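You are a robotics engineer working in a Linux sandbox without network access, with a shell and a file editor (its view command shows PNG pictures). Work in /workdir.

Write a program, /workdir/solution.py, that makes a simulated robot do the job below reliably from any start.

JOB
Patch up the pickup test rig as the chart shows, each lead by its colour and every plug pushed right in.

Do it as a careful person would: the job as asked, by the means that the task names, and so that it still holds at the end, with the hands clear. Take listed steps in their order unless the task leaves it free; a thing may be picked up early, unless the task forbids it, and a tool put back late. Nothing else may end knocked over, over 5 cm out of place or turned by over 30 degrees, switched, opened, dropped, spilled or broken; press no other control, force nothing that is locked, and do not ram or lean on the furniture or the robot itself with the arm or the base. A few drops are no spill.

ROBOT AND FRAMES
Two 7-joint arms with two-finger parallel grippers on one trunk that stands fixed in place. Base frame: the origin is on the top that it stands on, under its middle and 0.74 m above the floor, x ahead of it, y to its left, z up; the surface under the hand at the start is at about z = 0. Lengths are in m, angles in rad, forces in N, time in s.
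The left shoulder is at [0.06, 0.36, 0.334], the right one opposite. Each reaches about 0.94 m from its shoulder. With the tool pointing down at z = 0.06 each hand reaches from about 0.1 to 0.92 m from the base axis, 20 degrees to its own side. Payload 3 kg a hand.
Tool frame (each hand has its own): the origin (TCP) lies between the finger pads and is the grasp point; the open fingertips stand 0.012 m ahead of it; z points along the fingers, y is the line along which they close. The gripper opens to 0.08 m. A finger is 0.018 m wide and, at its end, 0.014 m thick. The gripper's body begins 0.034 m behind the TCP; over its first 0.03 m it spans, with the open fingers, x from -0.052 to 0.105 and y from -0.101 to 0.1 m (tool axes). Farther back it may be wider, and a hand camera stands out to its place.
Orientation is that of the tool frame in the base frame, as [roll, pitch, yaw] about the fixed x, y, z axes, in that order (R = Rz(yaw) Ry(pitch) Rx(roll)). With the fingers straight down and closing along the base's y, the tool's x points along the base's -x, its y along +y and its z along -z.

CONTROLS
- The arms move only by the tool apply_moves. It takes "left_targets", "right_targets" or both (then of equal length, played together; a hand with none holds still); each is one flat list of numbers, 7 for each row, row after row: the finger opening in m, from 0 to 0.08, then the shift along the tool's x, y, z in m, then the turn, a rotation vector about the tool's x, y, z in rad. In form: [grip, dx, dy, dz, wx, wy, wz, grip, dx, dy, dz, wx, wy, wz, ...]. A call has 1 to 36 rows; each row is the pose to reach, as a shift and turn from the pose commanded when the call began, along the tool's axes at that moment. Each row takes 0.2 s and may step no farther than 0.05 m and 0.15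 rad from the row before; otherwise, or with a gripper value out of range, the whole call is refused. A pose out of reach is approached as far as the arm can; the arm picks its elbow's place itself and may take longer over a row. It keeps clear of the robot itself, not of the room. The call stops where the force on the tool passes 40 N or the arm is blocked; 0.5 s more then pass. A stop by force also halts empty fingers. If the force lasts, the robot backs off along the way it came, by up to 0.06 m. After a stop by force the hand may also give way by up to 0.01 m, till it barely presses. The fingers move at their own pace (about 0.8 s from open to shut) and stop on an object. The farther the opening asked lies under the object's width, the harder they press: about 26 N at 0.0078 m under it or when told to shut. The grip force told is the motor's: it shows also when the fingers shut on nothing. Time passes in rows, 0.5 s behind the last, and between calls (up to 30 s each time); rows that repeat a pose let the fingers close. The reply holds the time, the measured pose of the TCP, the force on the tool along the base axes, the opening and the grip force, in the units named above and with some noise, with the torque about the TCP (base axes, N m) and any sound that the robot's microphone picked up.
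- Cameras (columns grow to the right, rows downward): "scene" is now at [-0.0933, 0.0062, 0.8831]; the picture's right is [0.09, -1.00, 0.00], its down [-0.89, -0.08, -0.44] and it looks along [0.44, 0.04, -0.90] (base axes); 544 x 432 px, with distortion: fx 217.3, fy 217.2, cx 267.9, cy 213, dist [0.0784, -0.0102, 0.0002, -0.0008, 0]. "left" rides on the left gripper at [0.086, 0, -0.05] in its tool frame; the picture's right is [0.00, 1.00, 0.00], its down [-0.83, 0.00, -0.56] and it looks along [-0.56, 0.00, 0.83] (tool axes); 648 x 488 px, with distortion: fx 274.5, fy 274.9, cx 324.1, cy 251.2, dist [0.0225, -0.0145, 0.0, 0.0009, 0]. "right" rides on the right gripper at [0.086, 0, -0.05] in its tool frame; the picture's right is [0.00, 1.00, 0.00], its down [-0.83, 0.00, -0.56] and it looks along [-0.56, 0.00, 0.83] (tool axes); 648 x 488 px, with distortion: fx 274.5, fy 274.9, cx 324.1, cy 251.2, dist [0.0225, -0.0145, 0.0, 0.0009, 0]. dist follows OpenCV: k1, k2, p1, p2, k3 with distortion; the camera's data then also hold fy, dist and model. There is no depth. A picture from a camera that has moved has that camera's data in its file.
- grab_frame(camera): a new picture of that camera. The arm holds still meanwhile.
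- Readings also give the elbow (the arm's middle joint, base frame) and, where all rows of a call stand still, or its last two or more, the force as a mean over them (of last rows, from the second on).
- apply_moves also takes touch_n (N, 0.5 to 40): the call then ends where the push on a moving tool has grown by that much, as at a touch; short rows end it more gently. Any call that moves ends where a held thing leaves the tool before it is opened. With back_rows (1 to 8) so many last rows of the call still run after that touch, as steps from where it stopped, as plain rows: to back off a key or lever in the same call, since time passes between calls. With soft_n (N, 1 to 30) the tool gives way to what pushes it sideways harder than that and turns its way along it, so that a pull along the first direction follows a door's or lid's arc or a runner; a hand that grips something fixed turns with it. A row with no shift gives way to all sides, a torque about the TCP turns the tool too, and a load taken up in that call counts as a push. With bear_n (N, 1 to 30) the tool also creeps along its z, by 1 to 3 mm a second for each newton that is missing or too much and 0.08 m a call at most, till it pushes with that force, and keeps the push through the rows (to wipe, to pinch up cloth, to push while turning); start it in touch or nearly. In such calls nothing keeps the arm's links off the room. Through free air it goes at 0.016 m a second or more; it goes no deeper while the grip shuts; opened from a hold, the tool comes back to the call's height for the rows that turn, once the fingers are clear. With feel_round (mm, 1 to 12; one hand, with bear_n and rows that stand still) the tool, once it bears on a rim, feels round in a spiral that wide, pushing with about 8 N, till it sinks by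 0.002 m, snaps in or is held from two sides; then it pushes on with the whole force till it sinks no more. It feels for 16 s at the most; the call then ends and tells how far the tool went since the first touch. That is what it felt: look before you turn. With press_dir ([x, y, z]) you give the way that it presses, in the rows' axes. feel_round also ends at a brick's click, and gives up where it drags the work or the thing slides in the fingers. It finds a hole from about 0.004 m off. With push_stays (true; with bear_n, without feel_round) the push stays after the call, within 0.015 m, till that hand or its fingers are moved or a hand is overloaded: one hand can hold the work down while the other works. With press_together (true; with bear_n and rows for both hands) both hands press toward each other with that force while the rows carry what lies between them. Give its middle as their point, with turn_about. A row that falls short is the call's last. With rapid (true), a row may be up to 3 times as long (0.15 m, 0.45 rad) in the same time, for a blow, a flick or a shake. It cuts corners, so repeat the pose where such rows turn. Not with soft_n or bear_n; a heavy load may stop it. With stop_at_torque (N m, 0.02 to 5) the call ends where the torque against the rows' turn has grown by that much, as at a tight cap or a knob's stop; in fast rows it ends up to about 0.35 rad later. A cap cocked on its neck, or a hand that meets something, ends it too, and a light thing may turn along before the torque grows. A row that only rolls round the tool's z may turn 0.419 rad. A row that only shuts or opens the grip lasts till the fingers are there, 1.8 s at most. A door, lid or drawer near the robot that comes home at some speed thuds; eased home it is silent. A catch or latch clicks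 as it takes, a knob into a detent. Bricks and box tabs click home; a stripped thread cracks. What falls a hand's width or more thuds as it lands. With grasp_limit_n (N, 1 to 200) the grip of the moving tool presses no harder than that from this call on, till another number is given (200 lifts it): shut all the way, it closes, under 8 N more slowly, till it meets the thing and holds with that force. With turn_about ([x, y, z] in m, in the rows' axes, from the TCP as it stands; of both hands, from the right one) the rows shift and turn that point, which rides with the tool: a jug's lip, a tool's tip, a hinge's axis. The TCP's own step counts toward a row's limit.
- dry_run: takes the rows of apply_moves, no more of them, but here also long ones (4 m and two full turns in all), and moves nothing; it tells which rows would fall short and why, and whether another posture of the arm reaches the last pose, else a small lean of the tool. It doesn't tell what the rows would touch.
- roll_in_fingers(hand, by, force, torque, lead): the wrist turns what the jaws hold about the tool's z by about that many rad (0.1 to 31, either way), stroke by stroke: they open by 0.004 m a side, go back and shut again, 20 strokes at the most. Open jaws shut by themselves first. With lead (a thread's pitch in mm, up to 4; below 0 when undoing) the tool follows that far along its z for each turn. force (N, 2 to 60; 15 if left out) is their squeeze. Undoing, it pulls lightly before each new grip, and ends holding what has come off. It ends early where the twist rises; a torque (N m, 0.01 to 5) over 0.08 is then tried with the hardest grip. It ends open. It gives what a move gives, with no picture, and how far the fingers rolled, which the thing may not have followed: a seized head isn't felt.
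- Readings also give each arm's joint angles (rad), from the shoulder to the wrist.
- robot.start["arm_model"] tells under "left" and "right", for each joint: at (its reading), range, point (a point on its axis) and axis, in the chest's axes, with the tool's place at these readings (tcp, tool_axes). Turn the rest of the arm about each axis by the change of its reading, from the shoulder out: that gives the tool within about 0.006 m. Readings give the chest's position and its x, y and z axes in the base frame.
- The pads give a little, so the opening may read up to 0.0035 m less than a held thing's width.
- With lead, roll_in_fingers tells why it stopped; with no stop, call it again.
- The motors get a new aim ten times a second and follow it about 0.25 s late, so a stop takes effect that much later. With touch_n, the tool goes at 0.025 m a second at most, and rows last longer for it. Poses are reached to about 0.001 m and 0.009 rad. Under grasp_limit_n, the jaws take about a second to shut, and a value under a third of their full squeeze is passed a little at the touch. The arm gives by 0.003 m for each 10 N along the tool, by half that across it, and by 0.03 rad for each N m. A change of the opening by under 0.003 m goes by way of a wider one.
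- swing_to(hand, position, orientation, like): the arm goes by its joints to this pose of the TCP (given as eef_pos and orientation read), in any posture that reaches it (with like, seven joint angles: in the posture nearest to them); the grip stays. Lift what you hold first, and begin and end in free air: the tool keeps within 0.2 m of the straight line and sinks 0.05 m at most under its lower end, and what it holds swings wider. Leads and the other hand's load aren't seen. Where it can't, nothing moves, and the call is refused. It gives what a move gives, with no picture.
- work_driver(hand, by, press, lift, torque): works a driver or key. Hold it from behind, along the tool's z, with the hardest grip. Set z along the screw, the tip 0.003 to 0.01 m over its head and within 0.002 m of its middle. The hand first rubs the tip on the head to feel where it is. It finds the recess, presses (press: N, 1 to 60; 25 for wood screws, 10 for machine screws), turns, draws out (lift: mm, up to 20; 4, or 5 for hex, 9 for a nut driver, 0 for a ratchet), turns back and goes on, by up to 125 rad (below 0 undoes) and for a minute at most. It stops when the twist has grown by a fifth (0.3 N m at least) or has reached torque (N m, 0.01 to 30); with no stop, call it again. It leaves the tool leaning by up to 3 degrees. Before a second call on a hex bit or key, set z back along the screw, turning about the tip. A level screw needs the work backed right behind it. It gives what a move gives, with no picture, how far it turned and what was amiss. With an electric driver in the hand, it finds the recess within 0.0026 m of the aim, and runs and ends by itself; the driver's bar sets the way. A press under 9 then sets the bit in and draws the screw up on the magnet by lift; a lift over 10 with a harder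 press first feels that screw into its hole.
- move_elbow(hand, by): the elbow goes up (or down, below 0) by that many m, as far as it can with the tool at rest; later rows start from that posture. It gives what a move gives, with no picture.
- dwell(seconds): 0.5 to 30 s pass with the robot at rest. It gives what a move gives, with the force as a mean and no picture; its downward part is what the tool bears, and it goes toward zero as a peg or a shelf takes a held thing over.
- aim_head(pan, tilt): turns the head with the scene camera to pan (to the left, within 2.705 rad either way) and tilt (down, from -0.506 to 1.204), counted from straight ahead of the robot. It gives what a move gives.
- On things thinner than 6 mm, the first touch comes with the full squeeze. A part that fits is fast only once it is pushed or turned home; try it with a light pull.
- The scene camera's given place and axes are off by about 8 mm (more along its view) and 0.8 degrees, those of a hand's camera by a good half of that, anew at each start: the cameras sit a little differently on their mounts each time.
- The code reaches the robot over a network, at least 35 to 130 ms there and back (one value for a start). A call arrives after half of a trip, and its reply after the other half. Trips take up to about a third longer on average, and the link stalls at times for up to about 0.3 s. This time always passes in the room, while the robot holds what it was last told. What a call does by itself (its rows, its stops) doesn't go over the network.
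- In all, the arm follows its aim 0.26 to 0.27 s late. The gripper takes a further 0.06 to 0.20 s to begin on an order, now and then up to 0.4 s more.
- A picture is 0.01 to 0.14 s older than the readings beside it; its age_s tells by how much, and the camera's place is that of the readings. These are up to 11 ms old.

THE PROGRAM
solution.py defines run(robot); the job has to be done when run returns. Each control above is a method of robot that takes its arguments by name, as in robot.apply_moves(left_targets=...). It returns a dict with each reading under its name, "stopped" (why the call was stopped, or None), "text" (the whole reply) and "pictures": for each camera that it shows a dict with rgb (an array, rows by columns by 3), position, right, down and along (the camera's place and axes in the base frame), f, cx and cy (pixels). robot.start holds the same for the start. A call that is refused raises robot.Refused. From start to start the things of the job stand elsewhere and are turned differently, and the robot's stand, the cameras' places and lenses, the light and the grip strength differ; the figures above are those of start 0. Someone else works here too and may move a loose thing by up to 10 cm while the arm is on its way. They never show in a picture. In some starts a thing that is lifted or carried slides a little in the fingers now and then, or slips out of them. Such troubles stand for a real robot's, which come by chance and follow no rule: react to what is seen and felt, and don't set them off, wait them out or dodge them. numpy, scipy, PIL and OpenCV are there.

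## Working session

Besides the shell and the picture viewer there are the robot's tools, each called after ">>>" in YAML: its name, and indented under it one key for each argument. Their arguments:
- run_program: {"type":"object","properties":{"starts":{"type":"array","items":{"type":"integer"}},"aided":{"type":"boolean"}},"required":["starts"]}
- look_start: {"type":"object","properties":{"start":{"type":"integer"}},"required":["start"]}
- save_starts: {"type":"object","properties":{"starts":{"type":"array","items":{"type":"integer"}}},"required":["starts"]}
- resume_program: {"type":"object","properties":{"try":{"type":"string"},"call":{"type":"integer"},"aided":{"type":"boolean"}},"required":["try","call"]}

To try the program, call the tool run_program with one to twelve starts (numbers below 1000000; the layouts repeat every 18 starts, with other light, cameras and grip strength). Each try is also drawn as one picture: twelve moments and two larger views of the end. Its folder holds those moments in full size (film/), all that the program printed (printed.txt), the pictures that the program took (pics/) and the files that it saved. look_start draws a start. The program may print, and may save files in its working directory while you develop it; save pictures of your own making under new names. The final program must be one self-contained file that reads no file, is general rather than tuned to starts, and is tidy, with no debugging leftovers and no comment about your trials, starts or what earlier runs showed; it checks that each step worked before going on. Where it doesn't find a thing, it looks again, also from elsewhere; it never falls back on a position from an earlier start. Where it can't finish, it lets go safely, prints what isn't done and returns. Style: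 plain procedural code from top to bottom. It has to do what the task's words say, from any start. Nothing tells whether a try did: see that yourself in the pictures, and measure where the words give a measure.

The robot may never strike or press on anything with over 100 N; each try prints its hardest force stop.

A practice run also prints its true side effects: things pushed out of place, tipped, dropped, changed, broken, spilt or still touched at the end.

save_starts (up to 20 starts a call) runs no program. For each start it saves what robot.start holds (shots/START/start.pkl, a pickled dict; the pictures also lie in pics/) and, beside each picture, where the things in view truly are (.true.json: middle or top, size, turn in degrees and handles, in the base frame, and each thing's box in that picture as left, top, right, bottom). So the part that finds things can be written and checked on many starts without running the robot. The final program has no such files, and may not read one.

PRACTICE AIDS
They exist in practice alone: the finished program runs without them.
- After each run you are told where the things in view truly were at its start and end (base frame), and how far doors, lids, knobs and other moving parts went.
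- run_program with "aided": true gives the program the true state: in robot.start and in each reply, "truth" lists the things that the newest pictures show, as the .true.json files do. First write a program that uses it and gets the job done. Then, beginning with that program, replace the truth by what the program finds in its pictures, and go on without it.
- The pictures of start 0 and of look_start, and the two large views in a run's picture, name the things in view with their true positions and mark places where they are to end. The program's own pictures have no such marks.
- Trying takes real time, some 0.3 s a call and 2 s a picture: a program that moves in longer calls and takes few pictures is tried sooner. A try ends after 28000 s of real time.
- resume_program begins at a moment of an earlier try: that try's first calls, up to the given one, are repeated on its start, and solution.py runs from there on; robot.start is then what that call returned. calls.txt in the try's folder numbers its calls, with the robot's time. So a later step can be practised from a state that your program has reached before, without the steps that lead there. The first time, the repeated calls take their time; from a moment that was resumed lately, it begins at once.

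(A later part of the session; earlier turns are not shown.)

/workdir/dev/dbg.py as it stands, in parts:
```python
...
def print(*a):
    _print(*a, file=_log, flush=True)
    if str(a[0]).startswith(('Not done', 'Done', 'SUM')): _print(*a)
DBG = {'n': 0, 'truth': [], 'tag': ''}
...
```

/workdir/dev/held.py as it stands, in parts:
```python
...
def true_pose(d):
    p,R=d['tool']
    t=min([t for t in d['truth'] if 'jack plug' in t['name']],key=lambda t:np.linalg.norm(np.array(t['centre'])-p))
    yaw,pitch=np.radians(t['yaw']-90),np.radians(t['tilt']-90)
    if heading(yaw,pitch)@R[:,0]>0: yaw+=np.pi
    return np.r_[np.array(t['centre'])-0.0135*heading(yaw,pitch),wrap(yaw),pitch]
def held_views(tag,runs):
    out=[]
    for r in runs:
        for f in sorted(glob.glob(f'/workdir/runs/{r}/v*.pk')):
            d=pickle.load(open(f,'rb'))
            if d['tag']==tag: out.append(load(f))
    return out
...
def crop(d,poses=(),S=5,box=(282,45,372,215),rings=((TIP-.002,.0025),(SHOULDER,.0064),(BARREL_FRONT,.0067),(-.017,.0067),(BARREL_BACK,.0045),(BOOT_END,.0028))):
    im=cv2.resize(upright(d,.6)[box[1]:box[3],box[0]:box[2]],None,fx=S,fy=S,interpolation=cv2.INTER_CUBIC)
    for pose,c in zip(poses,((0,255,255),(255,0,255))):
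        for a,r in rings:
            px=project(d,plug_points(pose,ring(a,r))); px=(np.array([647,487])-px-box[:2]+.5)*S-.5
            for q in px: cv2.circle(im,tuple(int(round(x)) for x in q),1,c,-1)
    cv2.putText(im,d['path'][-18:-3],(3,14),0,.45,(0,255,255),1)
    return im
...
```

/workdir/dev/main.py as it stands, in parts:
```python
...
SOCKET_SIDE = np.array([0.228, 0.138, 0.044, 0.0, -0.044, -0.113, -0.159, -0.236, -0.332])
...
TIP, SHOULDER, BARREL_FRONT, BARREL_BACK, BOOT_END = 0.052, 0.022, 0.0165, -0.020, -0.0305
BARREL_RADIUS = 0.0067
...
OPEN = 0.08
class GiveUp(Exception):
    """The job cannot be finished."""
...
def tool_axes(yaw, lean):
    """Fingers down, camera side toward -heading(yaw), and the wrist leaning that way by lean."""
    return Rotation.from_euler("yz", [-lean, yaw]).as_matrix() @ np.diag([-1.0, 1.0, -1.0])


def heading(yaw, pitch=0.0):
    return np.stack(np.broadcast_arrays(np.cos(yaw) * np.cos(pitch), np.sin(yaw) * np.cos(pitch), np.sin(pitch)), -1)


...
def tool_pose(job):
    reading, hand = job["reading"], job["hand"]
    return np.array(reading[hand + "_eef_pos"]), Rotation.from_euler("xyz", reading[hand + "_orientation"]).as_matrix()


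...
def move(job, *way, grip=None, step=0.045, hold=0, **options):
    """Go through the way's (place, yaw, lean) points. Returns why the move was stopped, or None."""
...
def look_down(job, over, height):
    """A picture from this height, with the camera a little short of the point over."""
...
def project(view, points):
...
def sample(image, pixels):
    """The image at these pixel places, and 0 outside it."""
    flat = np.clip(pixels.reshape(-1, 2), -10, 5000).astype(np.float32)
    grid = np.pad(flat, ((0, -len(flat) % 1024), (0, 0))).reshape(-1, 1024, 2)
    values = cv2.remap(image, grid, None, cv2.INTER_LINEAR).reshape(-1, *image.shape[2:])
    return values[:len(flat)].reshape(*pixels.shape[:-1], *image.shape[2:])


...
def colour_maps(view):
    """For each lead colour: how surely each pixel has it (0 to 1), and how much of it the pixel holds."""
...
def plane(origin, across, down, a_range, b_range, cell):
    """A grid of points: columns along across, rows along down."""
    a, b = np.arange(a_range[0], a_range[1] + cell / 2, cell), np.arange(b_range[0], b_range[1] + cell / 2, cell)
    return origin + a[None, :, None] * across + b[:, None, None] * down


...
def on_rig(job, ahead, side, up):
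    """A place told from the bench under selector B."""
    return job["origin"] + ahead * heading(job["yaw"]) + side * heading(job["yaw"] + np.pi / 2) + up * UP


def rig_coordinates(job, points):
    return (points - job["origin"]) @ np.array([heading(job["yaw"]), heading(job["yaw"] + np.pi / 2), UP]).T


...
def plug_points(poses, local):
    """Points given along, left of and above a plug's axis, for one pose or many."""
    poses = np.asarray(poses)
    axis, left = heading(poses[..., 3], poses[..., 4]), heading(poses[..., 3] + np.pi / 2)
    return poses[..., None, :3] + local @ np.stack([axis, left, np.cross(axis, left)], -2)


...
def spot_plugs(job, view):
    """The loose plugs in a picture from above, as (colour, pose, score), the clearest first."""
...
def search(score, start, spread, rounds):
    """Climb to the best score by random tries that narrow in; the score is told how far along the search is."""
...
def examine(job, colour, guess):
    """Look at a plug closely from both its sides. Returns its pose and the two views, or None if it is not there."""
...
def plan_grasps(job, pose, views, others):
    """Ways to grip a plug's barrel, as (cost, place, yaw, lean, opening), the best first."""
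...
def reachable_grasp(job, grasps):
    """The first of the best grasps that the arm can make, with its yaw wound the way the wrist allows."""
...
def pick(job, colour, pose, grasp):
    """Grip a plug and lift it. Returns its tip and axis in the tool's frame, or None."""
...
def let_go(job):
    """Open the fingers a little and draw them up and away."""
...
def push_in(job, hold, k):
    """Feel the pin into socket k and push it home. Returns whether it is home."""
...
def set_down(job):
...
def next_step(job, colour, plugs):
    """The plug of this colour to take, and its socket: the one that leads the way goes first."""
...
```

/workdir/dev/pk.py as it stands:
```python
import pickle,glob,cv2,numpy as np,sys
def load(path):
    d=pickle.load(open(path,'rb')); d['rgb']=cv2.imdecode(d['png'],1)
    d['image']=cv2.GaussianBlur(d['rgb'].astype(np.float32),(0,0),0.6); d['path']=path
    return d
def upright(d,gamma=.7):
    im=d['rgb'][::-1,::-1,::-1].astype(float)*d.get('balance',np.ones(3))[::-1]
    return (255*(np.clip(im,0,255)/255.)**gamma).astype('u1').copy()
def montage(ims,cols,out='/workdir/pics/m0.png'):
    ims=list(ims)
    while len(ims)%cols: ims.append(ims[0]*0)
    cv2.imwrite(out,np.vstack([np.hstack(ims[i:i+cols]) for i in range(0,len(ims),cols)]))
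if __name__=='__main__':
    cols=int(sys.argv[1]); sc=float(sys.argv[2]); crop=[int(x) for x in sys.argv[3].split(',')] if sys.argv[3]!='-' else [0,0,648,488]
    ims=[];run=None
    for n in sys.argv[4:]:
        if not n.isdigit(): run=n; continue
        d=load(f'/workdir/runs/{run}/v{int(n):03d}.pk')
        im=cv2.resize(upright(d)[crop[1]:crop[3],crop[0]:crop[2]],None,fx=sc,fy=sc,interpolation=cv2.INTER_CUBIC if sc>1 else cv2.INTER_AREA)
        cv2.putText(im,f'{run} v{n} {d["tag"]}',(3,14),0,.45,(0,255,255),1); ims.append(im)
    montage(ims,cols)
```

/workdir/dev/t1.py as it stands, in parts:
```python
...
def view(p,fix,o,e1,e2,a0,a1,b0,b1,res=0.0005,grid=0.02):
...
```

View /workdir/pics/m0.png

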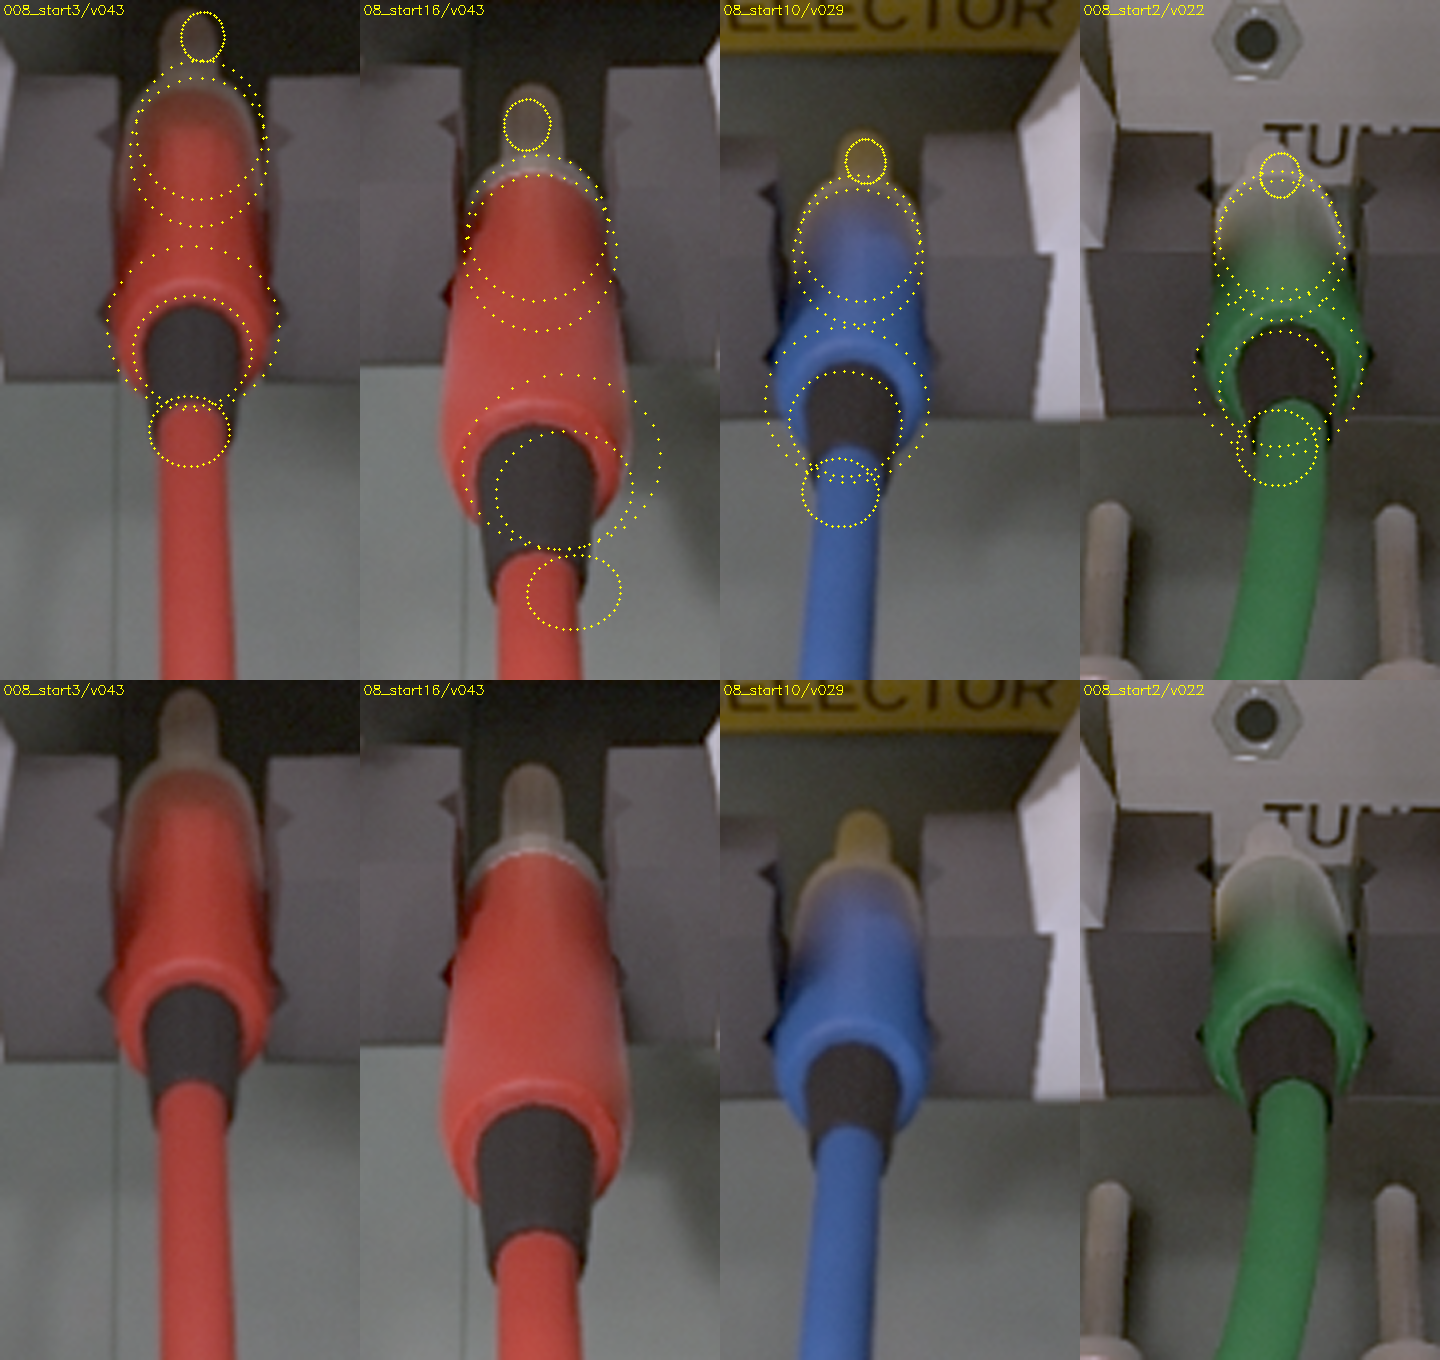

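```bash
cd /workdir && cat > dev/inhand.py <<'E'
# Edges of a held plug seen from behind: place along it, radius, angles from its top, and
# whether its colour lies inside (1) or outside (-1) of the edge, or the edge is the metal's (0).
HELD_EDGES = ((BOOT_END, 0.0023, np.linspace(-1.1, 1.1, 7), -1), (BARREL_BACK, 0.0040, np.linspace(-1.7, 1.7, 13), -1),
              (-0.019, 0.0060, (-2.3, -2.0, 2.0, 2.3), 1), (-0.014, BARREL_RADIUS, (-1.7, -1.4, 1.4, 1.7), 1),
              (BARREL_FRONT, BARREL_RADIUS, np.linspace(-0.9, 0.9, 7), 1),
              (SHOULDER, 0.0064, (-1.2, -1.0, -0.8, -0.6, 0.6, 0.8, 1.0, 1.2), 0),
              (TIP - 0.003, 0.0031, np.linspace(-1.4, 1.4, 11), 0))


def fit_hold(view, colour, guess):
    """Fit a held plug to a picture whose camera is told in the hand's frame. Returns its pose and how clear it is."""
    places = np.array([(along, radius, angle, kind) for along, radius, angles, kind in HELD_EDGES for angle in angles])
    along, radius, angle, kind = places.T
    amount, shade = colour_maps(view)[1][colour], np.sqrt(view["image"] + 4)
    level = np.percentile(sample(amount, project(view, plane(guess[:3], np.eye(3)[0], np.eye(3)[1], (-0.04, 0), (-0.006, 0.006), 0.001))), 90) + 5

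    def by_back(backs):
        """Poses from the places of the barrel's back end, which is the best seen."""
        return backs - BARREL_BACK * np.pad(heading(backs[..., 3], backs[..., 4]), [(0, 0)] * (backs.ndim - 1) + [(0, 2)])

    def edge_scores(backs, width):
        inner, outer = (project(view, plug_points(by_back(backs), np.c_[along, r * np.sin(angle), r * np.cos(angle)]))
                        for r in (radius - width, radius + width))
        coloured = kind * (sample(amount, inner) - sample(amount, outer)) / level
        metal = np.linalg.norm(sample(shade, inner) - sample(shade, outer), axis=-1) / 2.5
        return np.tanh(np.where(kind == 0, metal, 1.5 * coloured))

    def score(backs, progress):
        doubt = ((backs[:, 1] - guess[1]) / 0.006) ** 2 + (backs[:, 3] / 0.12) ** 2
        return edge_scores(backs, 0.0007 - 0.0004 * progress).mean(-1) - doubt

    back = np.r_[plug_points(guess, np.array([[BARREL_BACK, 0, 0]]))[0], guess[3:]]
    grid = np.array([back + [x, y, z, 0, 0] for x in np.arange(-0.012, 0.013, 0.002) for y in (-0.0007, 0, 0.0007)
                     for z in np.arange(-0.014, 0.014, 0.0005)])
    back = grid[edge_scores(grid, 0.0008)[:, along < 0].mean(-1).argmax()]
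    back = search(lambda backs, _: edge_scores(backs, 0.0005)[:, along < 0].mean(-1), back, (0.002, 0.0004, 0.0012, 1e-4, 1e-4), 5)
    grid = back + np.outer(np.arange(-0.4, 0.4, 0.005), [0, 0, 0, 0, 1])
    back = search(score, grid[score(grid, 0.3).argmax()], (0.001, 0.0003, 0.0007, 0.008, 0.012), 9)
    shown = edge_scores(back, 0.0005)
    return by_back(back), shown[along < 0].mean(), shown[along > 0].mean()


def in_hand(view, tool):
    place, axes = tool
    turn = axes @ tool_axes(0.0, 0.0)
    return dict(view, pos=(view["pos"] - place) @ turn, axes=view["axes"] @ turn)
E
cat > dev/t8.py <<'E'
import sys,time; sys.path.insert(0,'/workdir/dev')
from held import *
exec(open('/workdir/dev/inhand.py').read())
runs=[f'008_start{s}' for s in (2,3,6,10,15,16)]
def to_hand(pose,tool):
    p,R=tool; T=R@tool_axes(0,0); a=heading(pose[3],pose[4])@T
    return np.r_[(pose[:3]-p)@T,np.arctan2(a[1],a[0]),np.arcsin(a[2])]
E=[];bad=[];ims=[]
for d in held_views(sys.argv[1],runs):
    tip,ax=d['extra']['hold']; m=(tip-TIP*ax)*[-1,1,-1]; guess=np.r_[m,0,-np.arcsin(ax[2])]
    v=in_hand(d,d['tool']); t=time.time()
    pose,b,f=fit_hold(v,d['extra']['colour'],guess); tp=to_hand(true_pose(d),d['tool'])
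    T=lambda q:plug_points(q,np.array([[TIP,0,0]]))[0]
    fr=plug_points(tp,np.eye(3))-tp[:3]
    e=np.r_[fr@(T(pose)-T(tp))*1000,np.degrees(pose[3:]-tp[3:])]; E.append(np.r_[e,b,f])
    g=np.r_[fr@(T(guess)-T(tp))*1000,np.degrees(guess[3:]-tp[3:])]
    if abs(e[2])>1.3 or abs(e[4])>1.6 or f<.25 or len(sys.argv)>2:
        print(d['path'][-18:],d['extra']['colour'],e.round(1),round(b,2),round(f,2),'guess',g.round(1),'pitch',np.degrees(tp[4]).round(0)); ims.append(crop(v,[pose],S=3,rings=[(a,r) for a,r,_,_ in HELD_EDGES]))
E=np.array(E); print(len(E),'median',np.median(E,0).round(2),'mad',(1.48*np.median(abs(E-np.median(E,0)),0)).round(2),time.time()-t)
if ims: montage(ims[:12],6)
E
python3 dev/t8.py heldB
```

```text
008_start2/v015.pk green [ 5.  -0.5 -1.5 -0.2 -0.2] 0.38 0.69 guess [ 1.  -0.3 -2.2 -0.1 -0.3] pitch -11.0
008_start2/v022.pk green [ -0.6   1.6 -23.    2.3 -19.1] 0.49 0.36 guess [ 1.4  1.4 -5.   1.8 -4. ] pitch -16.0
008_start2/v029.pk orange [ 6.8 -3.5 -2.1 -4.6 -0.1] 0.3 0.63 guess [ 1.2 -2.9 -1.3 -4.5 -0.4] pitch -11.0
008_start2/v036.pk orange [ 6.1 -2.5 -1.7 -2.5  0.4] 0.36 0.79 guess [ 1.1 -2.  -2.1 -2.6 -0.6] pitch -9.0
008_start2/v050.pk blue [ 7.5 -4.9 -1.7 -6.2  0.5] 0.4 0.61 guess [ 1.2 -4.5  0.2 -6.5  0. ] pitch -5.0
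008_start2/v057.pk red [ 8.3 -0.  -2.6  0.1  0.6] 0.34 0.7 guess [ 0.6  0.  -1.6  0.  -0.5] pitch -7.0
008_start3/v015.pk orange [  1.2  -0.3 -24.6  -1.9 -18.6] 0.44 0.39 guess [ 1.7 -1.  -0.2 -1.8  0.4] pitch -14.0
008_start3/v029.pk blue [ 5.5  0.3 -1.8 -1.2 -0.4] 0.38 0.61 guess [ 1.5 -0.3 -1.5 -1.2 -0.4] pitch -12.0
008_start3/v036.pk blue [ 7.5 -2.5 -1.4 -4.3  1. ] 0.36 0.63 guess [ 1.6 -3.1 -0.9 -4.6 -0.1] pitch -5.0
008_start3/v043.pk red [ 7.   1.9 -2.1  1.6  0.9] 0.32 0.67 guess [ 0.6  1.4 -1.7  1.6 -0.3] pitch -6.0
008_start3/v050.pk red [ 7.2  2.9 -1.7  3.3  0.9] 0.29 0.66 guess [-0.3  2.2 -2.2  3.5 -2.5] pitch -7.0
008_start3/v064.pk green [ 7.7  5.5 -1.8  6.1  1.2] 0.31 0.67 guess [0.5 4.5 0.3 6.5 1.8] pitch -9.0
008_start6/v015.pk orange [  1.6   2.1 -12.8   2.5  -9.3] 0.47 0.64 guess [-0.2  1.5 -0.7  2.5 -0.2] pitch -15.0
008_start6/v022.pk orange [ 8.3  5.1 -3.   5.6  0.2] 0.3 0.74 guess [ 0.7  3.3 -4.3  5.2 -4.3] pitch -5.0
08_start10/v015.pk orange [  1.3  -0.6 -26.8  -1.4 -20.9] 0.43 0.52 guess [ 0.6 -0.4 -0.2 -1.  -0.3] pitch -15.0
08_start10/v022.pk orange [ 7.4 -5.5 -2.1 -7.1  1.1] 0.31 0.74 guess [ 0.8 -4.7  1.1 -6.9  1.9] pitch -11.0
08_start10/v036.pk blue [10.4 -3.7 -2.4 -3.9  1.6] 0.33 0.7 guess [ 1.2 -3.2 -1.1 -4.  -0.4] pitch -4.0
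08_start10/v043.pk red [ 8.8  0.4 -1.9  0.5  1.1] 0.3 0.71 guess [ 0.7  0.4 -0.7  0.6 -0.5] pitch -6.0
08_start15/v015.pk orange [ 2.3 -1.4 -0.9 -0.9 -1.8] 0.36 0.63 guess [ 1.1 -1.2  0.2 -1.  -0.4] pitch -15.0
08_start15/v050.pk red [ 7.3 -2.4 -1.4 -2.4  1. ] 0.32 0.72 guess [ 1.3 -1.4  0.1 -1.9  0.4] pitch -5.0
08_start15/v071.pk red [ 5.8 -3.5 -1.3 -4.3  0.7] 0.38 0.8 guess [ 1.2 -2.8  0.7 -4.3  0.3] pitch -6.0
08_start16/v015.pk orange [ -3.5   0.  -27.5  -1.  -22.6] 0.6 0.49 guess [ 1.1 -0.2 -1.9 -0.8 -0.6] pitch -16.0
08_start16/v022.pk orange [ -0.8  -2.2 -16.7  -5.2 -14. ] 0.48 0.57 guess [ 1.2 -3.1  3.8 -5.1  4.3] pitch -16.0
08_start16/v036.pk blue [ 5.5 -3.1 -1.5 -5.3 -0.1] 0.39 0.54 guess [ 1.2 -3.2 -1.2 -5.4 -0.2] pitch -11.0
08_start16/v071.pk red [ 6.4 -3.7 -1.4 -5.6  1.2] 0.34 0.74 guess [ 2.8 -3.8 -1.6 -5.8 -1.4] pitch -7.0
08_start16/v085.pk red [ 5.7 -4.3 -1.4 -6.5  0.9] 0.37 0.74 guess [ 1.2 -4.4  0.5 -6.8 -0.2] pitch -5.0
08_start16/v092.pk red [ 5.5 -2.2 -1.7 -3.5  0.1] 0.31 0.7 guess [ 1.  -2.2  0.3 -3.5  0.7] pitch -6.0
56 median [ 5.52 -1.78 -1.12 -2.41  0.28  0.36  0.69] mad [1.85 2.73 0.93 3.63 0.81 0.04 0.07] 0.2455589771270752
```

```bash
cd /workdir && cat > dev/t9.py <<'E'
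import sys,time; sys.path.insert(0,'/workdir/dev')
from held import *
exec(open('/workdir/dev/inhand.py').read())
runs=[f'008_start{s}' for s in (2,3,6,10,15,16)]
def to_hand(pose,tool):
    p,R=tool; T=R@tool_axes(0,0); a=heading(pose[3],pose[4])@T
    return np.r_[(pose[:3]-p)@T,np.arctan2(a[1],a[0]),np.arcsin(a[2])]
A,B,C=[held_views('held'+t,runs) for t in 'ABC']
data=[]
for a,b,c in zip(A,B,C):
    ts=np.array([to_hand(true_pose(d),d['tool']) for d in (a,b,c)])
    tp=ts.mean(0); tp[3]=0
    v=in_hand(b,b['tool']); colour_maps(v); v={k:v[k] for k in v if k not in('job','truth','png','sure','any')}
    data.append((v,b['extra']['colour'],tp,b['extra']['hold'],np.ptp(ts[:,4])))
pickle.dump(data,open('/tmp/held.pkl','wb'))
# mean colour amount and brightness on the plug's top surface plane (along, lateral) and rings
acc=[];acc2=[]
for v,col,tp,h,sp in data:
    if abs(tp[4])>.2 or sp>.04: continue
    am=v['amount'][col]; lvl=np.percentile(am[280:440,290:360],95)
    row=[]
    for al,angs in ((-.0305,np.linspace(-1.5,1.5,7)),(-.0195,np.linspace(-1.6,1.6,7)),(-.0195,np.linspace(2,2.4,2)),(-.014,[1.57]),(.0165,np.linspace(-.9,.9,3))):
        rs=np.arange(.0005,.0085,.0001)
        for an in angs:
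            pr=np.mean([sample(am,project(v,plug_points(tp,np.c_[np.full(len(rs),al),s*rs*np.sin(an),rs*np.cos(an)]))) for s in (1,-1)],0)/lvl
            row.append(pr)
    acc.append(row)
m=np.mean(acc,0); i=0
for al,angs in ((-.0305,np.linspace(-1.5,1.5,7)),(-.0195,np.linspace(-1.6,1.6,7)),(-.0195,np.linspace(2,2.4,2)),(-.014,[1.57]),(.0165,np.linspace(-.9,.9,3))):
    for an in angs:
        g=np.gradient(m[i]); i+=1
        if an>=0: print(al,round(an,2),'rise at',rs[g.argmax()].round(4),g.max().round(3),'fall at',rs[g.argmin()].round(4),g.min().round(3))
print(np.degrees([d[4] for d in data]).round(0))
E
python3 dev/t9.py
```

```text
-0.0305 0.0 rise at 0.0084 0.001 fall at 0.0034 -0.056
-0.0305 0.5 rise at 0.0073 0.017 fall at 0.0033 -0.052
-0.0305 1.0 rise at 0.0051 0.002 fall at 0.0027 -0.046
-0.0305 1.5 rise at 0.0078 0.0 fall at 0.0023 -0.051
-0.0195 0.0 rise at 0.0049 0.069 fall at 0.0077 -0.003
-0.0195 0.53 rise at 0.0048 0.059 fall at 0.0084 -0.018
-0.0195 1.07 rise at 0.0042 0.05 fall at 0.0068 -0.038
-0.0195 1.6 rise at 0.0037 0.038 fall at 0.0056 -0.036
-0.0195 2.0 rise at 0.0038 0.017 fall at 0.0053 -0.017
-0.0195 2.4 rise at 0.0031 0.002 fall at 0.0054 -0.002
-0.014 1.57 rise at 0.0036 0.049 fall at 0.0062 -0.045
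0.0165 0.0 rise at 0.0084 -0.001 fall at 0.0061 -0.03
0.0165 0.9 rise at 0.0084 0.001 fall at 0.0061 -0.018
[1. 2. 0. 1. 0. 0. 0. 0. 0. 0. 1. 0. 0. 0. 0. 1. 1. 0. 4. 0. 0. 0. 0. 1. 0. 1. 0. 1. 1. 0. 0. 0. 1. 1. 1. 0. 0. 0. 1. 1. 1. 1. 1. 1. 1. 0. 1. 0. 1. 1. 1. 0. 0. 1. 1. 1.]
```

```bash
cd /workdir && cat > dev/t10.py <<'E'
import sys,time; sys.path.insert(0,'/workdir/dev')
from held import *
data=[d for d in pickle.load(open('/tmp/held.pkl','rb')) if abs(d[2][4])<.25 and d[4]<.04]
L=np.linspace
R=[[-.0288,.0023,L(-1.3,1.3,7),-1],[-.0175,.0037,L(-1.7,1.7,13),-1],[-.0175,.0055,(-2.3,-2,2,2.3),1],[-.012,.0064,(-1.6,-1.4,1.4,1.6),1],[.0160,.0064,L(-.9,.9,7),1],[.022,.0064,(-1.2,-1,-.8,-.6,.6,.8,1,1.2),0],[.049,.0031,L(-1.4,1.4,11),0]]
pre=[]
for v,col,tp,h,_ in data:
    am=v['amount'][col]; pre.append((v,am,np.sqrt(v['image']+4),np.percentile(am[280:440,290:360],95)+5))
def es(i,poses,R,w=.0003):
    v,am,sh,lvl=pre[i]
    al,r,an,kind=np.array([(a,r,x,k) for a,r,xs,k in R for x in xs]).T
    I,O=(project(v,plug_points(poses,np.c_[al,q*np.sin(an),q*np.cos(an)])) for q in (r-w,r+w))
    return np.tanh(np.where(kind==0,np.linalg.norm(sample(sh,I)-sample(sh,O),axis=-1)/2.5,1.5*kind*(sample(am,I)-sample(am,O))/lvl))
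poses=[d[2].copy() for d in data]
for it in range(4):
    for i,d in enumerate(data):
        poses[i]=search(lambda p,_:es(i,p,R).mean(-1)-.01*(((p-d[2])/[.0007,.002,.0007,.03,.012])**2).sum(-1),poses[i],(.0005,.0007,.0005,.01,.008),6)
    off=np.mean([p-d[2] for p,d in zip(poses,data)],0); print('off',off[:3]*1000,np.degrees(off[3:]))
    if it==2: poses=[p-off*[1,0,1,0,1] for p in poses]
    for ring_ in R:
        best=max(((np.mean([es(i,poses[i],[[ring_[0]+da,ring_[1]+dr]+ring_[2:]]).mean() for i in range(0,len(data))]),da,dr) for da in ((-.0006,-.0003,0,.0003,.0006) if ring_ not in(R[2],R[3]) else (0,)) for dr in (-.0002,-.0001,0,.0001,.0002)))
        ring_[0]+=best[1]; ring_[1]+=best[2]; print(f'({ring_[0]:.4f},{ring_[1]:.4f}) {best[0]:.2f}',end=' ')
    print()
E
python3 dev/t10.py
```

```text
off [0.0284 0.376  0.2497] [-0.0399  0.3443]
(-0.0282,0.0025) -0.30 (-0.0178,0.0039) 0.52 (-0.0175,0.0057) 0.29 (-0.0120,0.0065) 0.42 (0.0163,0.0062) 0.20 (0.0214,0.0064) 0.87 (0.0496,0.0031) 0.77 
off [0.1689 0.3746 0.3036] [-0.0442  0.1241]
(-0.0276,0.0027) -0.04 (-0.0184,0.0039) 0.55 (-0.0175,0.0059) 0.33 (-0.0120,0.0065) 0.42 (0.0163,0.0060) 0.19 (0.0217,0.0063) 0.87 (0.0496,0.0032) 0.77 
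off [0.151  0.3689 0.3547] [-0.0302  0.0216]
(-0.0270,0.0029) -0.01 (-0.0178,0.0040) 0.55 (-0.0175,0.0058) 0.30 (-0.0120,0.0065) 0.43 (0.0169,0.0061) 0.20 (0.0223,0.0064) 0.86 (0.0502,0.0034) 0.76 
off [-0.013   0.364   0.0596] [-0.0417  0.004 ]
(-0.0264,0.0031) 0.02 (-0.0181,0.0040) 0.55 (-0.0175,0.0058) 0.31 (-0.0120,0.0065) 0.43 (0.0175,0.0059) 0.20 (0.0223,0.0064) 0.87 (0.0505,0.0033) 0.77 
```

```bash
cd /workdir && sed -i 's/L(-1.3,1.3,7),-1\]/L(-1.3,1.3,7),1]/; s/\[.0160,.0064,L(-.9,.9,7),1\]/[.0160,.0064,L(-.9,.9,7),0]/' dev/t10.py && python3 dev/t10.py
```

```text
off [-0.065   0.3721  0.3063] [-0.0567  0.3971]
(-0.0291,0.0024) 0.53 (-0.0178,0.0039) 0.55 (-0.0175,0.0057) 0.30 (-0.0120,0.0065) 0.42 (0.0166,0.0062) 0.49 (0.0217,0.0063) 0.87 (0.0490,0.0032) 0.77 
off [-0.0347  0.3716  0.3097] [-0.0276  0.3546]
(-0.0291,0.0024) 0.53 (-0.0181,0.0040) 0.55 (-0.0175,0.0059) 0.32 (-0.0120,0.0065) 0.42 (0.0172,0.0061) 0.50 (0.0217,0.0063) 0.87 (0.0496,0.0031) 0.78 
off [0.0219 0.3677 0.2696] [-0.0214  0.3095]
(-0.0291,0.0024) 0.53 (-0.0178,0.0040) 0.55 (-0.0175,0.0058) 0.30 (-0.0120,0.0065) 0.42 (0.0178,0.0062) 0.50 (0.0223,0.0064) 0.86 (0.0502,0.0033) 0.76 
off [-0.0166  0.3621  0.0615] [-0.0347  0.0862]
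(-0.0291,0.0024) 0.53 (-0.0178,0.0040) 0.55 (-0.0175,0.0058) 0.30 (-0.0120,0.0065) 0.42 (0.0184,0.0060) 0.50 (0.0223,0.0064) 0.87 (0.0508,0.0032) 0.77 
```

```bash
cd /workdir && cat > dev/inhand.py <<'E'
# Edges of a held plug seen from behind: place along it, radius, angles from its top, and
# whether its colour lies inside (1) or outside (-1) of the edge, or the edge is the metal's (0).
HELD_EDGES = np.array([(along, radius, angle, kind) for along, radius, angles, kind in (
    (-0.0291, 0.0024, np.linspace(-1.3, 1.3, 9), 1), (-0.0178, 0.0040, np.linspace(-1.7, 1.7, 13), -1),
    (-0.0175, 0.0058, (-2.3, -2.0, 2.0, 2.3), 1), (-0.012, 0.0065, (-1.6, -1.4, 1.4, 1.6), 1),
    (0.017, 0.0062, np.linspace(-0.9, 0.9, 7), 0), (0.022, 0.0064, (-1.2, -1.0, -0.8, -0.6, 0.6, 0.8, 1.0, 1.2), 0),
    (0.0498, 0.0032, np.linspace(-1.2, 1.2, 9), 0)) for angle in angles])


def fit_hold(view, colour, guess):
    """Fit a held plug to a picture whose camera is told in the hand's frame. Returns its pose and how clear it is."""
    along, radius, angle, kind = HELD_EDGES.T
    amount, shade = colour_maps(view)[1][colour], np.sqrt(view["image"] + 4)
    behind = plane(guess[:3], np.eye(3)[0], np.eye(3)[1], (-0.04, 0), (-0.006, 0.006), 0.001)
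    level = np.percentile(sample(amount, project(view, behind)), 90) + 5

    def edge_scores(backs, width):
        """The poses here are those of the barrel's back end, which is the best seen."""
        inner, outer = (project(view, plug_points(backs, np.c_[along - BARREL_BACK, r * np.sin(angle), r * np.cos(angle)]))
                        for r in (radius - width, radius + width))
        coloured = 2 * kind * (sample(amount, inner) - sample(amount, outer)) / level
        metal = np.linalg.norm(sample(shade, inner) - sample(shade, outer), axis=-1) / 2.5
        return np.tanh(np.where(kind == 0, metal, coloured))

    def score(backs, progress):
        doubt = (backs[..., 3] / 0.12) ** 2 + 0.3 * (backs[..., 4] - guess[4]) ** 2
        return edge_scores(backs, 0.0006 - 0.0003 * progress).mean(-1) - doubt

    back = np.r_[plug_points(guess, np.array([[BARREL_BACK, 0, 0]]))[0], guess[3:]]
    grid = np.array([back + [x, y, z, 0, 0] for x in np.arange(-0.012, 0.013, 0.002) for y in (-0.0007, 0, 0.0007)
                     for z in np.arange(-0.014, 0.014, 0.0005)])
    back = grid[edge_scores(grid, 0.0008)[:, along < 0].mean(-1).argmax()]
    back = search(lambda backs, _: edge_scores(backs, 0.0005)[:, along < 0].mean(-1), back,
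                  (0.002, 0.0004, 0.0012, 1e-4, 0.05), 6)
    grid = np.array([[*back[:4], pitch] for pitch in np.arange(-0.7, 0.4, 0.005)])
    scores, fits = score(grid, 0.3), []
    for _ in range(3):
        best = grid[scores.argmax()]
        fits.append(search(score, best, (0.001, 0.0003, 0.0007, 0.008, 0.012), 8))
        scores[np.abs(grid[:, 4] - best[4]) < 0.04] = -1
    back = max(fits, key=lambda fit: score(fit, 1.0))
    shown = edge_scores(back, 0.0005)
    pose = np.r_[plug_points(back, np.array([[-BARREL_BACK, 0, 0]]))[0], back[3:]]
    return pose, shown[along < 0].mean(), shown[along > 0].mean()


def in_hand(view, tool):
    place, axes = tool
    turn = axes @ tool_axes(0.0, 0.0)
    return dict(view, pos=(view["pos"] - place) @ turn, axes=view["axes"] @ turn)
E
cat > dev/t8.py <<'E'
import sys,time; sys.path.insert(0,'/workdir/dev')
from held import *
exec(open('/workdir/dev/inhand.py').read())
E=[];ims=[]
for v,col,tp,(tip,ax),sp in pickle.load(open('/tmp/held.pkl','rb')):
    v['sure']=0
    m=(tip-TIP*ax)*[-1,1,-1]; guess=np.r_[m,0,-np.arcsin(ax[2])]; t=time.time()
    pose,b,f=fit_hold(v,col,guess)
    T=lambda q:plug_points(q,np.array([[TIP,0,0]]))[0]
    fr=plug_points(tp,np.eye(3))-tp[:3]
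    e=np.r_[fr@(T(pose)-T(tp))*1000,np.degrees(pose[3:]-tp[3:])]; E.append(np.r_[e,b,f])
    g=np.r_[fr@(T(guess)-T(tp))*1000,np.degrees(guess[3:]-tp[3:])]
    if abs(e[2])>1.3 or abs(e[4])>1.6 or f<.25 or b<.5:
        print(v['path'][-18:],col,e.round(1),round(b,2),round(f,2),'guess',g.round(1),'pitch',np.degrees(tp[4]).round(0)); ims.append(crop(v,[pose],S=3,rings=np.unique(HELD_EDGES[:,:2],axis=0)))
E=np.array(E); print(len(E),'median',np.median(E,0).round(2),'mad',(1.48*np.median(abs(E-np.median(E,0)),0)).round(2),time.time()-t)
if ims: montage(ims[:12],6)
E
python3 dev/t8.py
```

```text
008_start6/v022.pk orange [-1.3  0.6  1.5  0.1  1. ] 0.75 0.89 guess [ 0.9 -0.4 -2.6  0.  -2.8] pitch -7.0
08_start10/v057.pk green [-4.5 -0.7 -1.3  0.4 -1.2] 0.62 0.69 guess [-4.5 -1.  27.   0.  25.2] pitch -34.0
08_start15/v022.pk orange [-4.2  0.3  1.6  0.2  0.1] 0.75 0.89 guess [0.8 0.3 5.  0.  5.1] pitch -16.0
08_start16/v022.pk orange [-4.   1.4  1.8  0.1  0. ] 0.78 0.88 guess [1.1 0.8 4.2 0.  4.5] pitch -16.0
56 median [-0.74  0.18  0.54 -0.03  0.09  0.76  0.82] mad [0.65 0.61 0.46 0.18 0.3  0.03 0.08] 0.40459179878234863
```

```bash
cd /workdir && cat > dev/e6.py <<'E'

# ======== experiment: high lift
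def watch(job, other, tag):
    v = job['robot'].grab_frame(camera=other)
    im = v['pictures'][other]['rgb']; DBG['w'] = DBG.get('w', 0) + 1
    cv2.imwrite(f"w{DBG['w']:02d}.png", im[::-1, ::-1, ::-1])
    print('W', DBG['w'], tag, tool_pose(job)[0], [(t['name'][:3], t['centre'], t['yaw'] - 90, t['tilt']) for t in DBG['truth'] if 'jack plug' in t['name'] and DBG['col'] in t['name']])
def patch_one(job):
    global LEAN
    LEAN = 0.12
    hand = job['hand']; other = 'right' if hand == 'left' else 'left'; sg = 1 if hand == 'left' else -1
    job['hand'] = other
    move(job, (np.array([0.36, -0.52 * sg, 0.34]), sg * 1.57, 0.3), (np.array([0.36, -0.46 * sg, 0.22]), sg * 1.57, 0.9), grip=OPEN)
    job['hand'] = hand
    for colour, height in (('red', 0.42), ('orange', 0.30)):
        DBG['col'] = colour
        plugs = spot_plugs(job, look_down(job, on_rig(job, -0.11, -0.03, 0), 0.36))
        guess, k = next_step(job, colour, plugs)
        pose, views = examine(job, colour, guess)
        grasp = reachable_grasp(job, plan_grasps(job, pose, views, [o for _, o, _ in plugs if o is not guess]))
        hold = pick(job, colour, pose, grasp)
        place, _, yaw = job['aim'][hand]
        ahead, side, _ = rig_coordinates(job, place)
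        for z in (0.15, 0.28, height):
            move(job, (on_rig(job, ahead, side, z), 0.0, 0.0), step=0.025, hold=2); watch(job, other, 'up')
        k2 = [j for j in job['wires'][colour] if j != k][0]
        s1, s2 = SOCKET_SIDE[k], SOCKET_SIDE[k2]
        move(job, (on_rig(job, -0.04, s2, height), 0.0, 0.0), step=0.025, hold=2); watch(job, other, 'over')
        move(job, (on_rig(job, -0.04, s2, height - 0.08), 0.0, 0.0), step=0.025, hold=2); watch(job, other, 'down')
        move(job, (on_rig(job, -0.12, (s1 + s2) / 2, 0.2), 0.0, 0.0), step=0.025, hold=2); watch(job, other, 'down')
        move(job, (on_rig(job, -0.1, s1, 0.075), 0.0, 0.0), step=0.025, hold=2); watch(job, other, 'down')
        if push_in(job, hold, k): job['plugged'][k] = colour; let_go(job)
        else: set_down(job)
        watch(job, other, 'end')
    raise GiveUp('experiment over')
E
cat dev/main.py dev/dbg.py dev/e6.py > solution.py
```

```text
(no output)
```

>>> run_program:
  starts: [1,6,15]
  aided: true

```text
start 1: the program ran to its end; ended at 122 s after 99 calls; force stops 0; side effects: none; picture: runs/009_start1/film.png
truly, at the start (base frame, m): red patch lead middle [0.273, -0.014, 0.003]; red jack plug middle [0.393, -0.044, 0.007], turned 65.0 degrees; red jack plug middle [0.374, -0.086, 0.007], turned 65.0 degrees; blue patch lead middle [0.28, 0.189, 0.003]; blue jack plug middle [0.4, 0.22, 0.007], turned 94.0 degrees; blue jack plug middle [0.403, 0.174, 0.007], turned 94.0 degrees; green patch lead middle [0.292, -0.249, 0.003]; green jack plug middle [0.396, -0.182, 0.007], turned 112.0 degrees; green jack plug middle [0.413, -0.225, 0.007], turned 112.0 degrees; orange patch lead middle [0.278, 0.085, 0.003]; orange jack plug middle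 [0.398, 0.115, 0.007], turned 93.0 degrees; orange jack plug middle [0.401, 0.07, 0.007], turned 93.0 degrees; patch chart middle [0.686, 0.03, 0.133], turned -91.0 degrees
truly, at the end (base frame, m): red patch lead middle [0.309, 0.282, 0.012]; red jack plug middle [0.466, 0.29, 0.03], turned 90.0 degrees; red jack plug middle [0.314, 0.144, 0.008], turned 36.0 degrees; blue patch lead middle [0.28, 0.189, 0.003]; blue jack plug middle [0.4, 0.22, 0.007], turned 94.0 degrees; blue jack plug middle [0.403, 0.174, 0.007], turned 94.0 degrees; green patch lead middle [0.292, -0.249, 0.003]; green jack plug middle [0.396, -0.182, 0.007], turned 112.0 degrees; green jack plug middle [0.413, -0.225, 0.007], turned 112.0 degrees; orange patch lead middle [0.316, -0.151, 0.01]; orange jack plug middle [0.336, -0.005, 0.007], turned 156.0 degrees; orange jack plug middle [0.466, -0.174, 0.03], turned 90.0 degrees; red scrap tray middle [0.33, -0.415, 0.014], turned -90.0 degrees; pickup leaflet middle [0.579, -0.61, 0.133], turned -90.0 degrees; patch chart middle [0.686, 0.03, 0.133], turned -91.0 degrees; new copper coil middle [0.3, -0.785, 0.006], turned -82.0 degrees
Not done: experiment over

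start 6: the program crashed; ended at 111 s after 91 calls; force stops 0; side effects: none; picture: runs/009_start6/film.png
truly, at the start (base frame, m): red patch lead middle [0.207, -0.054, 0.005]; red jack plug middle [0.332, -0.083, 0.007], turned 68.0 degrees; red jack plug middle [0.288, -0.148, 0.007], turned 52.0 degrees; blue patch lead middle [0.214, 0.15, 0.003]; blue jack plug middle [0.336, 0.172, 0.007], turned 90.0 degrees; blue jack plug middle [0.336, 0.126, 0.007], turned 90.0 degrees; green patch lead middle [0.246, -0.317, 0.003]; green jack plug middle [0.344, -0.242, 0.007], turned 117.0 degrees; green jack plug middle [0.365, -0.283, 0.007], turned 117.0 degrees; orange patch lead middle [0.247, -0.014, 0.005]; orange jack plug middle [0.368, 0.027, 0.007], turned 100.0 degrees; orange jack plug middle [0.368, -0.031, 0.007], turned 96.0 degrees; patch chart middle [0.636, -0.03, 0.133], turned -90.0 degrees; pickup leaflet middle [0.529, -0.66, 0.133], turned -90.0 degrees; red scrap tray middle [0.28, -0.465, 0.014], turned -90.0 degrees
truly, at the end (base frame, m): red patch lead middle [0.208, 0.192, 0.006]; red jack plug middle [0.333, 0.241, 0.007], turned 92.0 degrees; red jack plug middle [0.3, 0.076, 0.007], turned 44.0 degrees; blue patch lead middle [0.214, 0.15, 0.003]; blue jack plug middle [0.336, 0.172, 0.007], turned 90.0 degrees; blue jack plug middle [0.336, 0.126, 0.007], turned 90.0 degrees; green patch lead middle [0.246, -0.317, 0.003]; green jack plug middle [0.344, -0.242, 0.007], turned 117.0 degrees; green jack plug middle [0.365, -0.283, 0.007], turned 117.0 degrees; orange patch lead middle [0.268, -0.085, 0.003]; orange jack plug middle [0.353, 0.004, 0.007], turned 125.0 degrees; orange jack plug middle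 [0.379, -0.03, 0.007], turned 128.0 degrees; patch chart middle [0.636, -0.03, 0.133], turned -90.0 degrees; red scrap tray middle [0.28, -0.465, 0.014], turned -90.0 degrees
Traceback (most recent call last):
  File "solution.py", line 880, in run
    _run(Spy(robot))
    ~~~~^^^^^^^^^^^^
  File "solution.py", line 814, in run
    patch_one(job)
    ~~~~~~~~~^^^^^
  File "solution.py", line 899, in patch_one
    pose, views = examine(job, colour, guess)
    ^^^^^^^^^^^
TypeError: cannot unpack non-iterable NoneType object

start 15: the program ran to its end; ended at 126 s after 98 calls; force stops 0; side effects: none; picture: runs/009_start15/film.png
truly, at the start (base frame, m): red patch lead middle [0.252, -0.032, 0.006]; red jack plug middle [0.373, -0.05, 0.007], turned 74.0 degrees; red jack plug middle [0.363, -0.084, 0.007], turned 75.0 degrees; blue patch lead middle [0.269, 0.196, 0.003]; blue jack plug middle [0.389, 0.224, 0.007], turned 92.0 degrees; blue jack plug middle [0.391, 0.178, 0.007], turned 92.0 degrees; green patch lead middle [0.282, -0.222, 0.003]; green jack plug middle [0.399, -0.182, 0.007], turned 98.0 degrees; green jack plug middle [0.406, -0.228, 0.007], turned 98.0 degrees; orange patch lead middle [0.277, 0.012, 0.003]; orange jack plug middle [0.374, 0.087, 0.007], turned 111.0 degrees; orange jack plug middle [0.398, 0.044, 0.007], turned 119.0 degrees; patch chart middle [0.686, 0.02, 0.133], turned -90.0 degrees
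truly, at the end (base frame, m): red patch lead middle [0.323, 0.262, 0.012]; red jack plug middle [0.466, 0.29, 0.03], turned 90.0 degrees; red jack plug middle [0.38, 0.135, 0.007], turned 46.0 degrees; blue patch lead middle [0.269, 0.196, 0.003]; blue jack plug middle [0.389, 0.224, 0.007], turned 92.0 degrees; blue jack plug middle [0.391, 0.178, 0.007], turned 92.0 degrees; green patch lead middle [0.282, -0.222, 0.003]; green jack plug middle [0.399, -0.182, 0.007], turned 98.0 degrees; green jack plug middle [0.406, -0.228, 0.007], turned 98.0 degrees; orange patch lead middle [0.316, -0.158, 0.012]; orange jack plug middle [0.331, -0.013, 0.007], turned 158.0 degrees; orange jack plug middle [0.466, -0.174, 0.03], turned 91.0 degrees; red scrap tray middle [0.33, -0.415, 0.014], turned -90.0 degrees; pickup leaflet middle [0.579, -0.61, 0.133], turned -90.0 degrees; patch chart middle [0.686, 0.02, 0.133], turned -90.0 degrees; new copper coil middle [0.3, -0.785, 0.006], turned -82.0 degrees
Not done: experiment over
```

```bash
cd /workdir; grep -h '^W' runs/009_start1/log.txt | cut -c1-200; python3 - <<'E'
import cv2,glob,sys
sys.path.insert(0,'dev')
from pk import *
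ims=[]
for f in sorted(glob.glob('runs/009_start1/w*.png')):
    im=cv2.resize(cv2.imread(f)[40:480,130:520],None,fx=.5,fy=.5,interpolation=cv2.INTER_AREA); im=(255*(im/255.)**.7).astype('u1'); cv2.putText(im,f[-7:-4],(3,14),0,.45,(0,255,255),1); ims.append(im)
montage(ims,8)
E
```

```text
W 1 up [ 0.374  -0.0336  0.1506] [('red', [0.394, -0.034, 0.141], 0.0, 84), ('red', [0.372, -0.095, 0.007], -18.0, 90)]
W 2 up [ 0.372  -0.0336  0.2801] [('red', [0.392, -0.033, 0.271], 0.0, 84), ('red', [0.365, -0.094, 0.028], -106.0, 46)]
W 3 up [ 0.3729 -0.0349  0.4213] [('red', [0.393, -0.035, 0.413], 1.0, 84), ('red', [0.239, -0.036, 0.1], -167.0, 7)]
W 4 over [0.4344 0.1066 0.4204] [('red', [0.455, 0.107, 0.411], 1.0, 84), ('red', [0.338, 0.111, 0.092], -167.0, 1)]
W 5 down [0.4362 0.1081 0.3397] [('red', [0.456, 0.108, 0.331], 1.0, 84), ('red', [0.33, 0.117, 0.038], -151.0, 5)]
W 6 down [0.3537 0.2    0.1995] [('red', [0.374, 0.2, 0.191], 1.0, 84), ('red', [0.304, 0.136, 0.015], -77.0, 70)]
W 7 down [0.3754 0.2911 0.0749] [('red', [0.396, 0.291, 0.066], 1.0, 84), ('red', [0.313, 0.143, 0.008], -54.0, 83)]
W 8 end [0.4422 0.2941 0.1083] [('red', [0.466, 0.29, 0.03], 0.0, 89), ('red', [0.314, 0.144, 0.008], -54.0, 83)]
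W 9 up [0.3822 0.07   0.1493] [('ora', [0.398, 0.122, 0.007], 9.0, 90), ('ora', [0.401, 0.07, 0.14], 0.0, 84)]
W 10 up [0.3799 0.07   0.2807] [('ora', [0.347, 0.119, 0.028], -259.0, 45), ('ora', [0.398, 0.07, 0.272], 0.0, 84)]
W 11 up [0.3789 0.0694 0.2999] [('ora', [0.347, 0.119, 0.03], -252.0, 41), ('ora', [0.397, 0.069, 0.291], 0.0, 84)]
W 12 over [ 0.4352 -0.0949  0.3008] [('ora', [0.331, -0.005, 0.029], -213.0, 42), ('ora', [0.454, -0.095, 0.292], 0.0, 84)]
W 13 down [ 0.4342 -0.0953  0.2194] [('ora', [0.331, 0.003, 0.019], -247.0, 64), ('ora', [0.453, -0.095, 0.211], 0.0, 84)]
W 14 down [ 0.3558 -0.1344  0.1981] [('ora', [0.32, 0.004, 0.01], 88.0, 79), ('ora', [0.374, -0.134, 0.19], 0.0, 84)]
W 15 down [ 0.3772 -0.1725  0.0763] [('ora', [0.333, -0.004, 0.007], 54.0, 88), ('ora', [0.395, -0.172, 0.068], 0.0, 84)]
W 16 end [ 0.4442 -0.175   0.11  ] [('ora', [0.336, -0.005, 0.007], 66.0, 90), ('ora', [0.466, -0.174, 0.03], 0.0, 90)]
```

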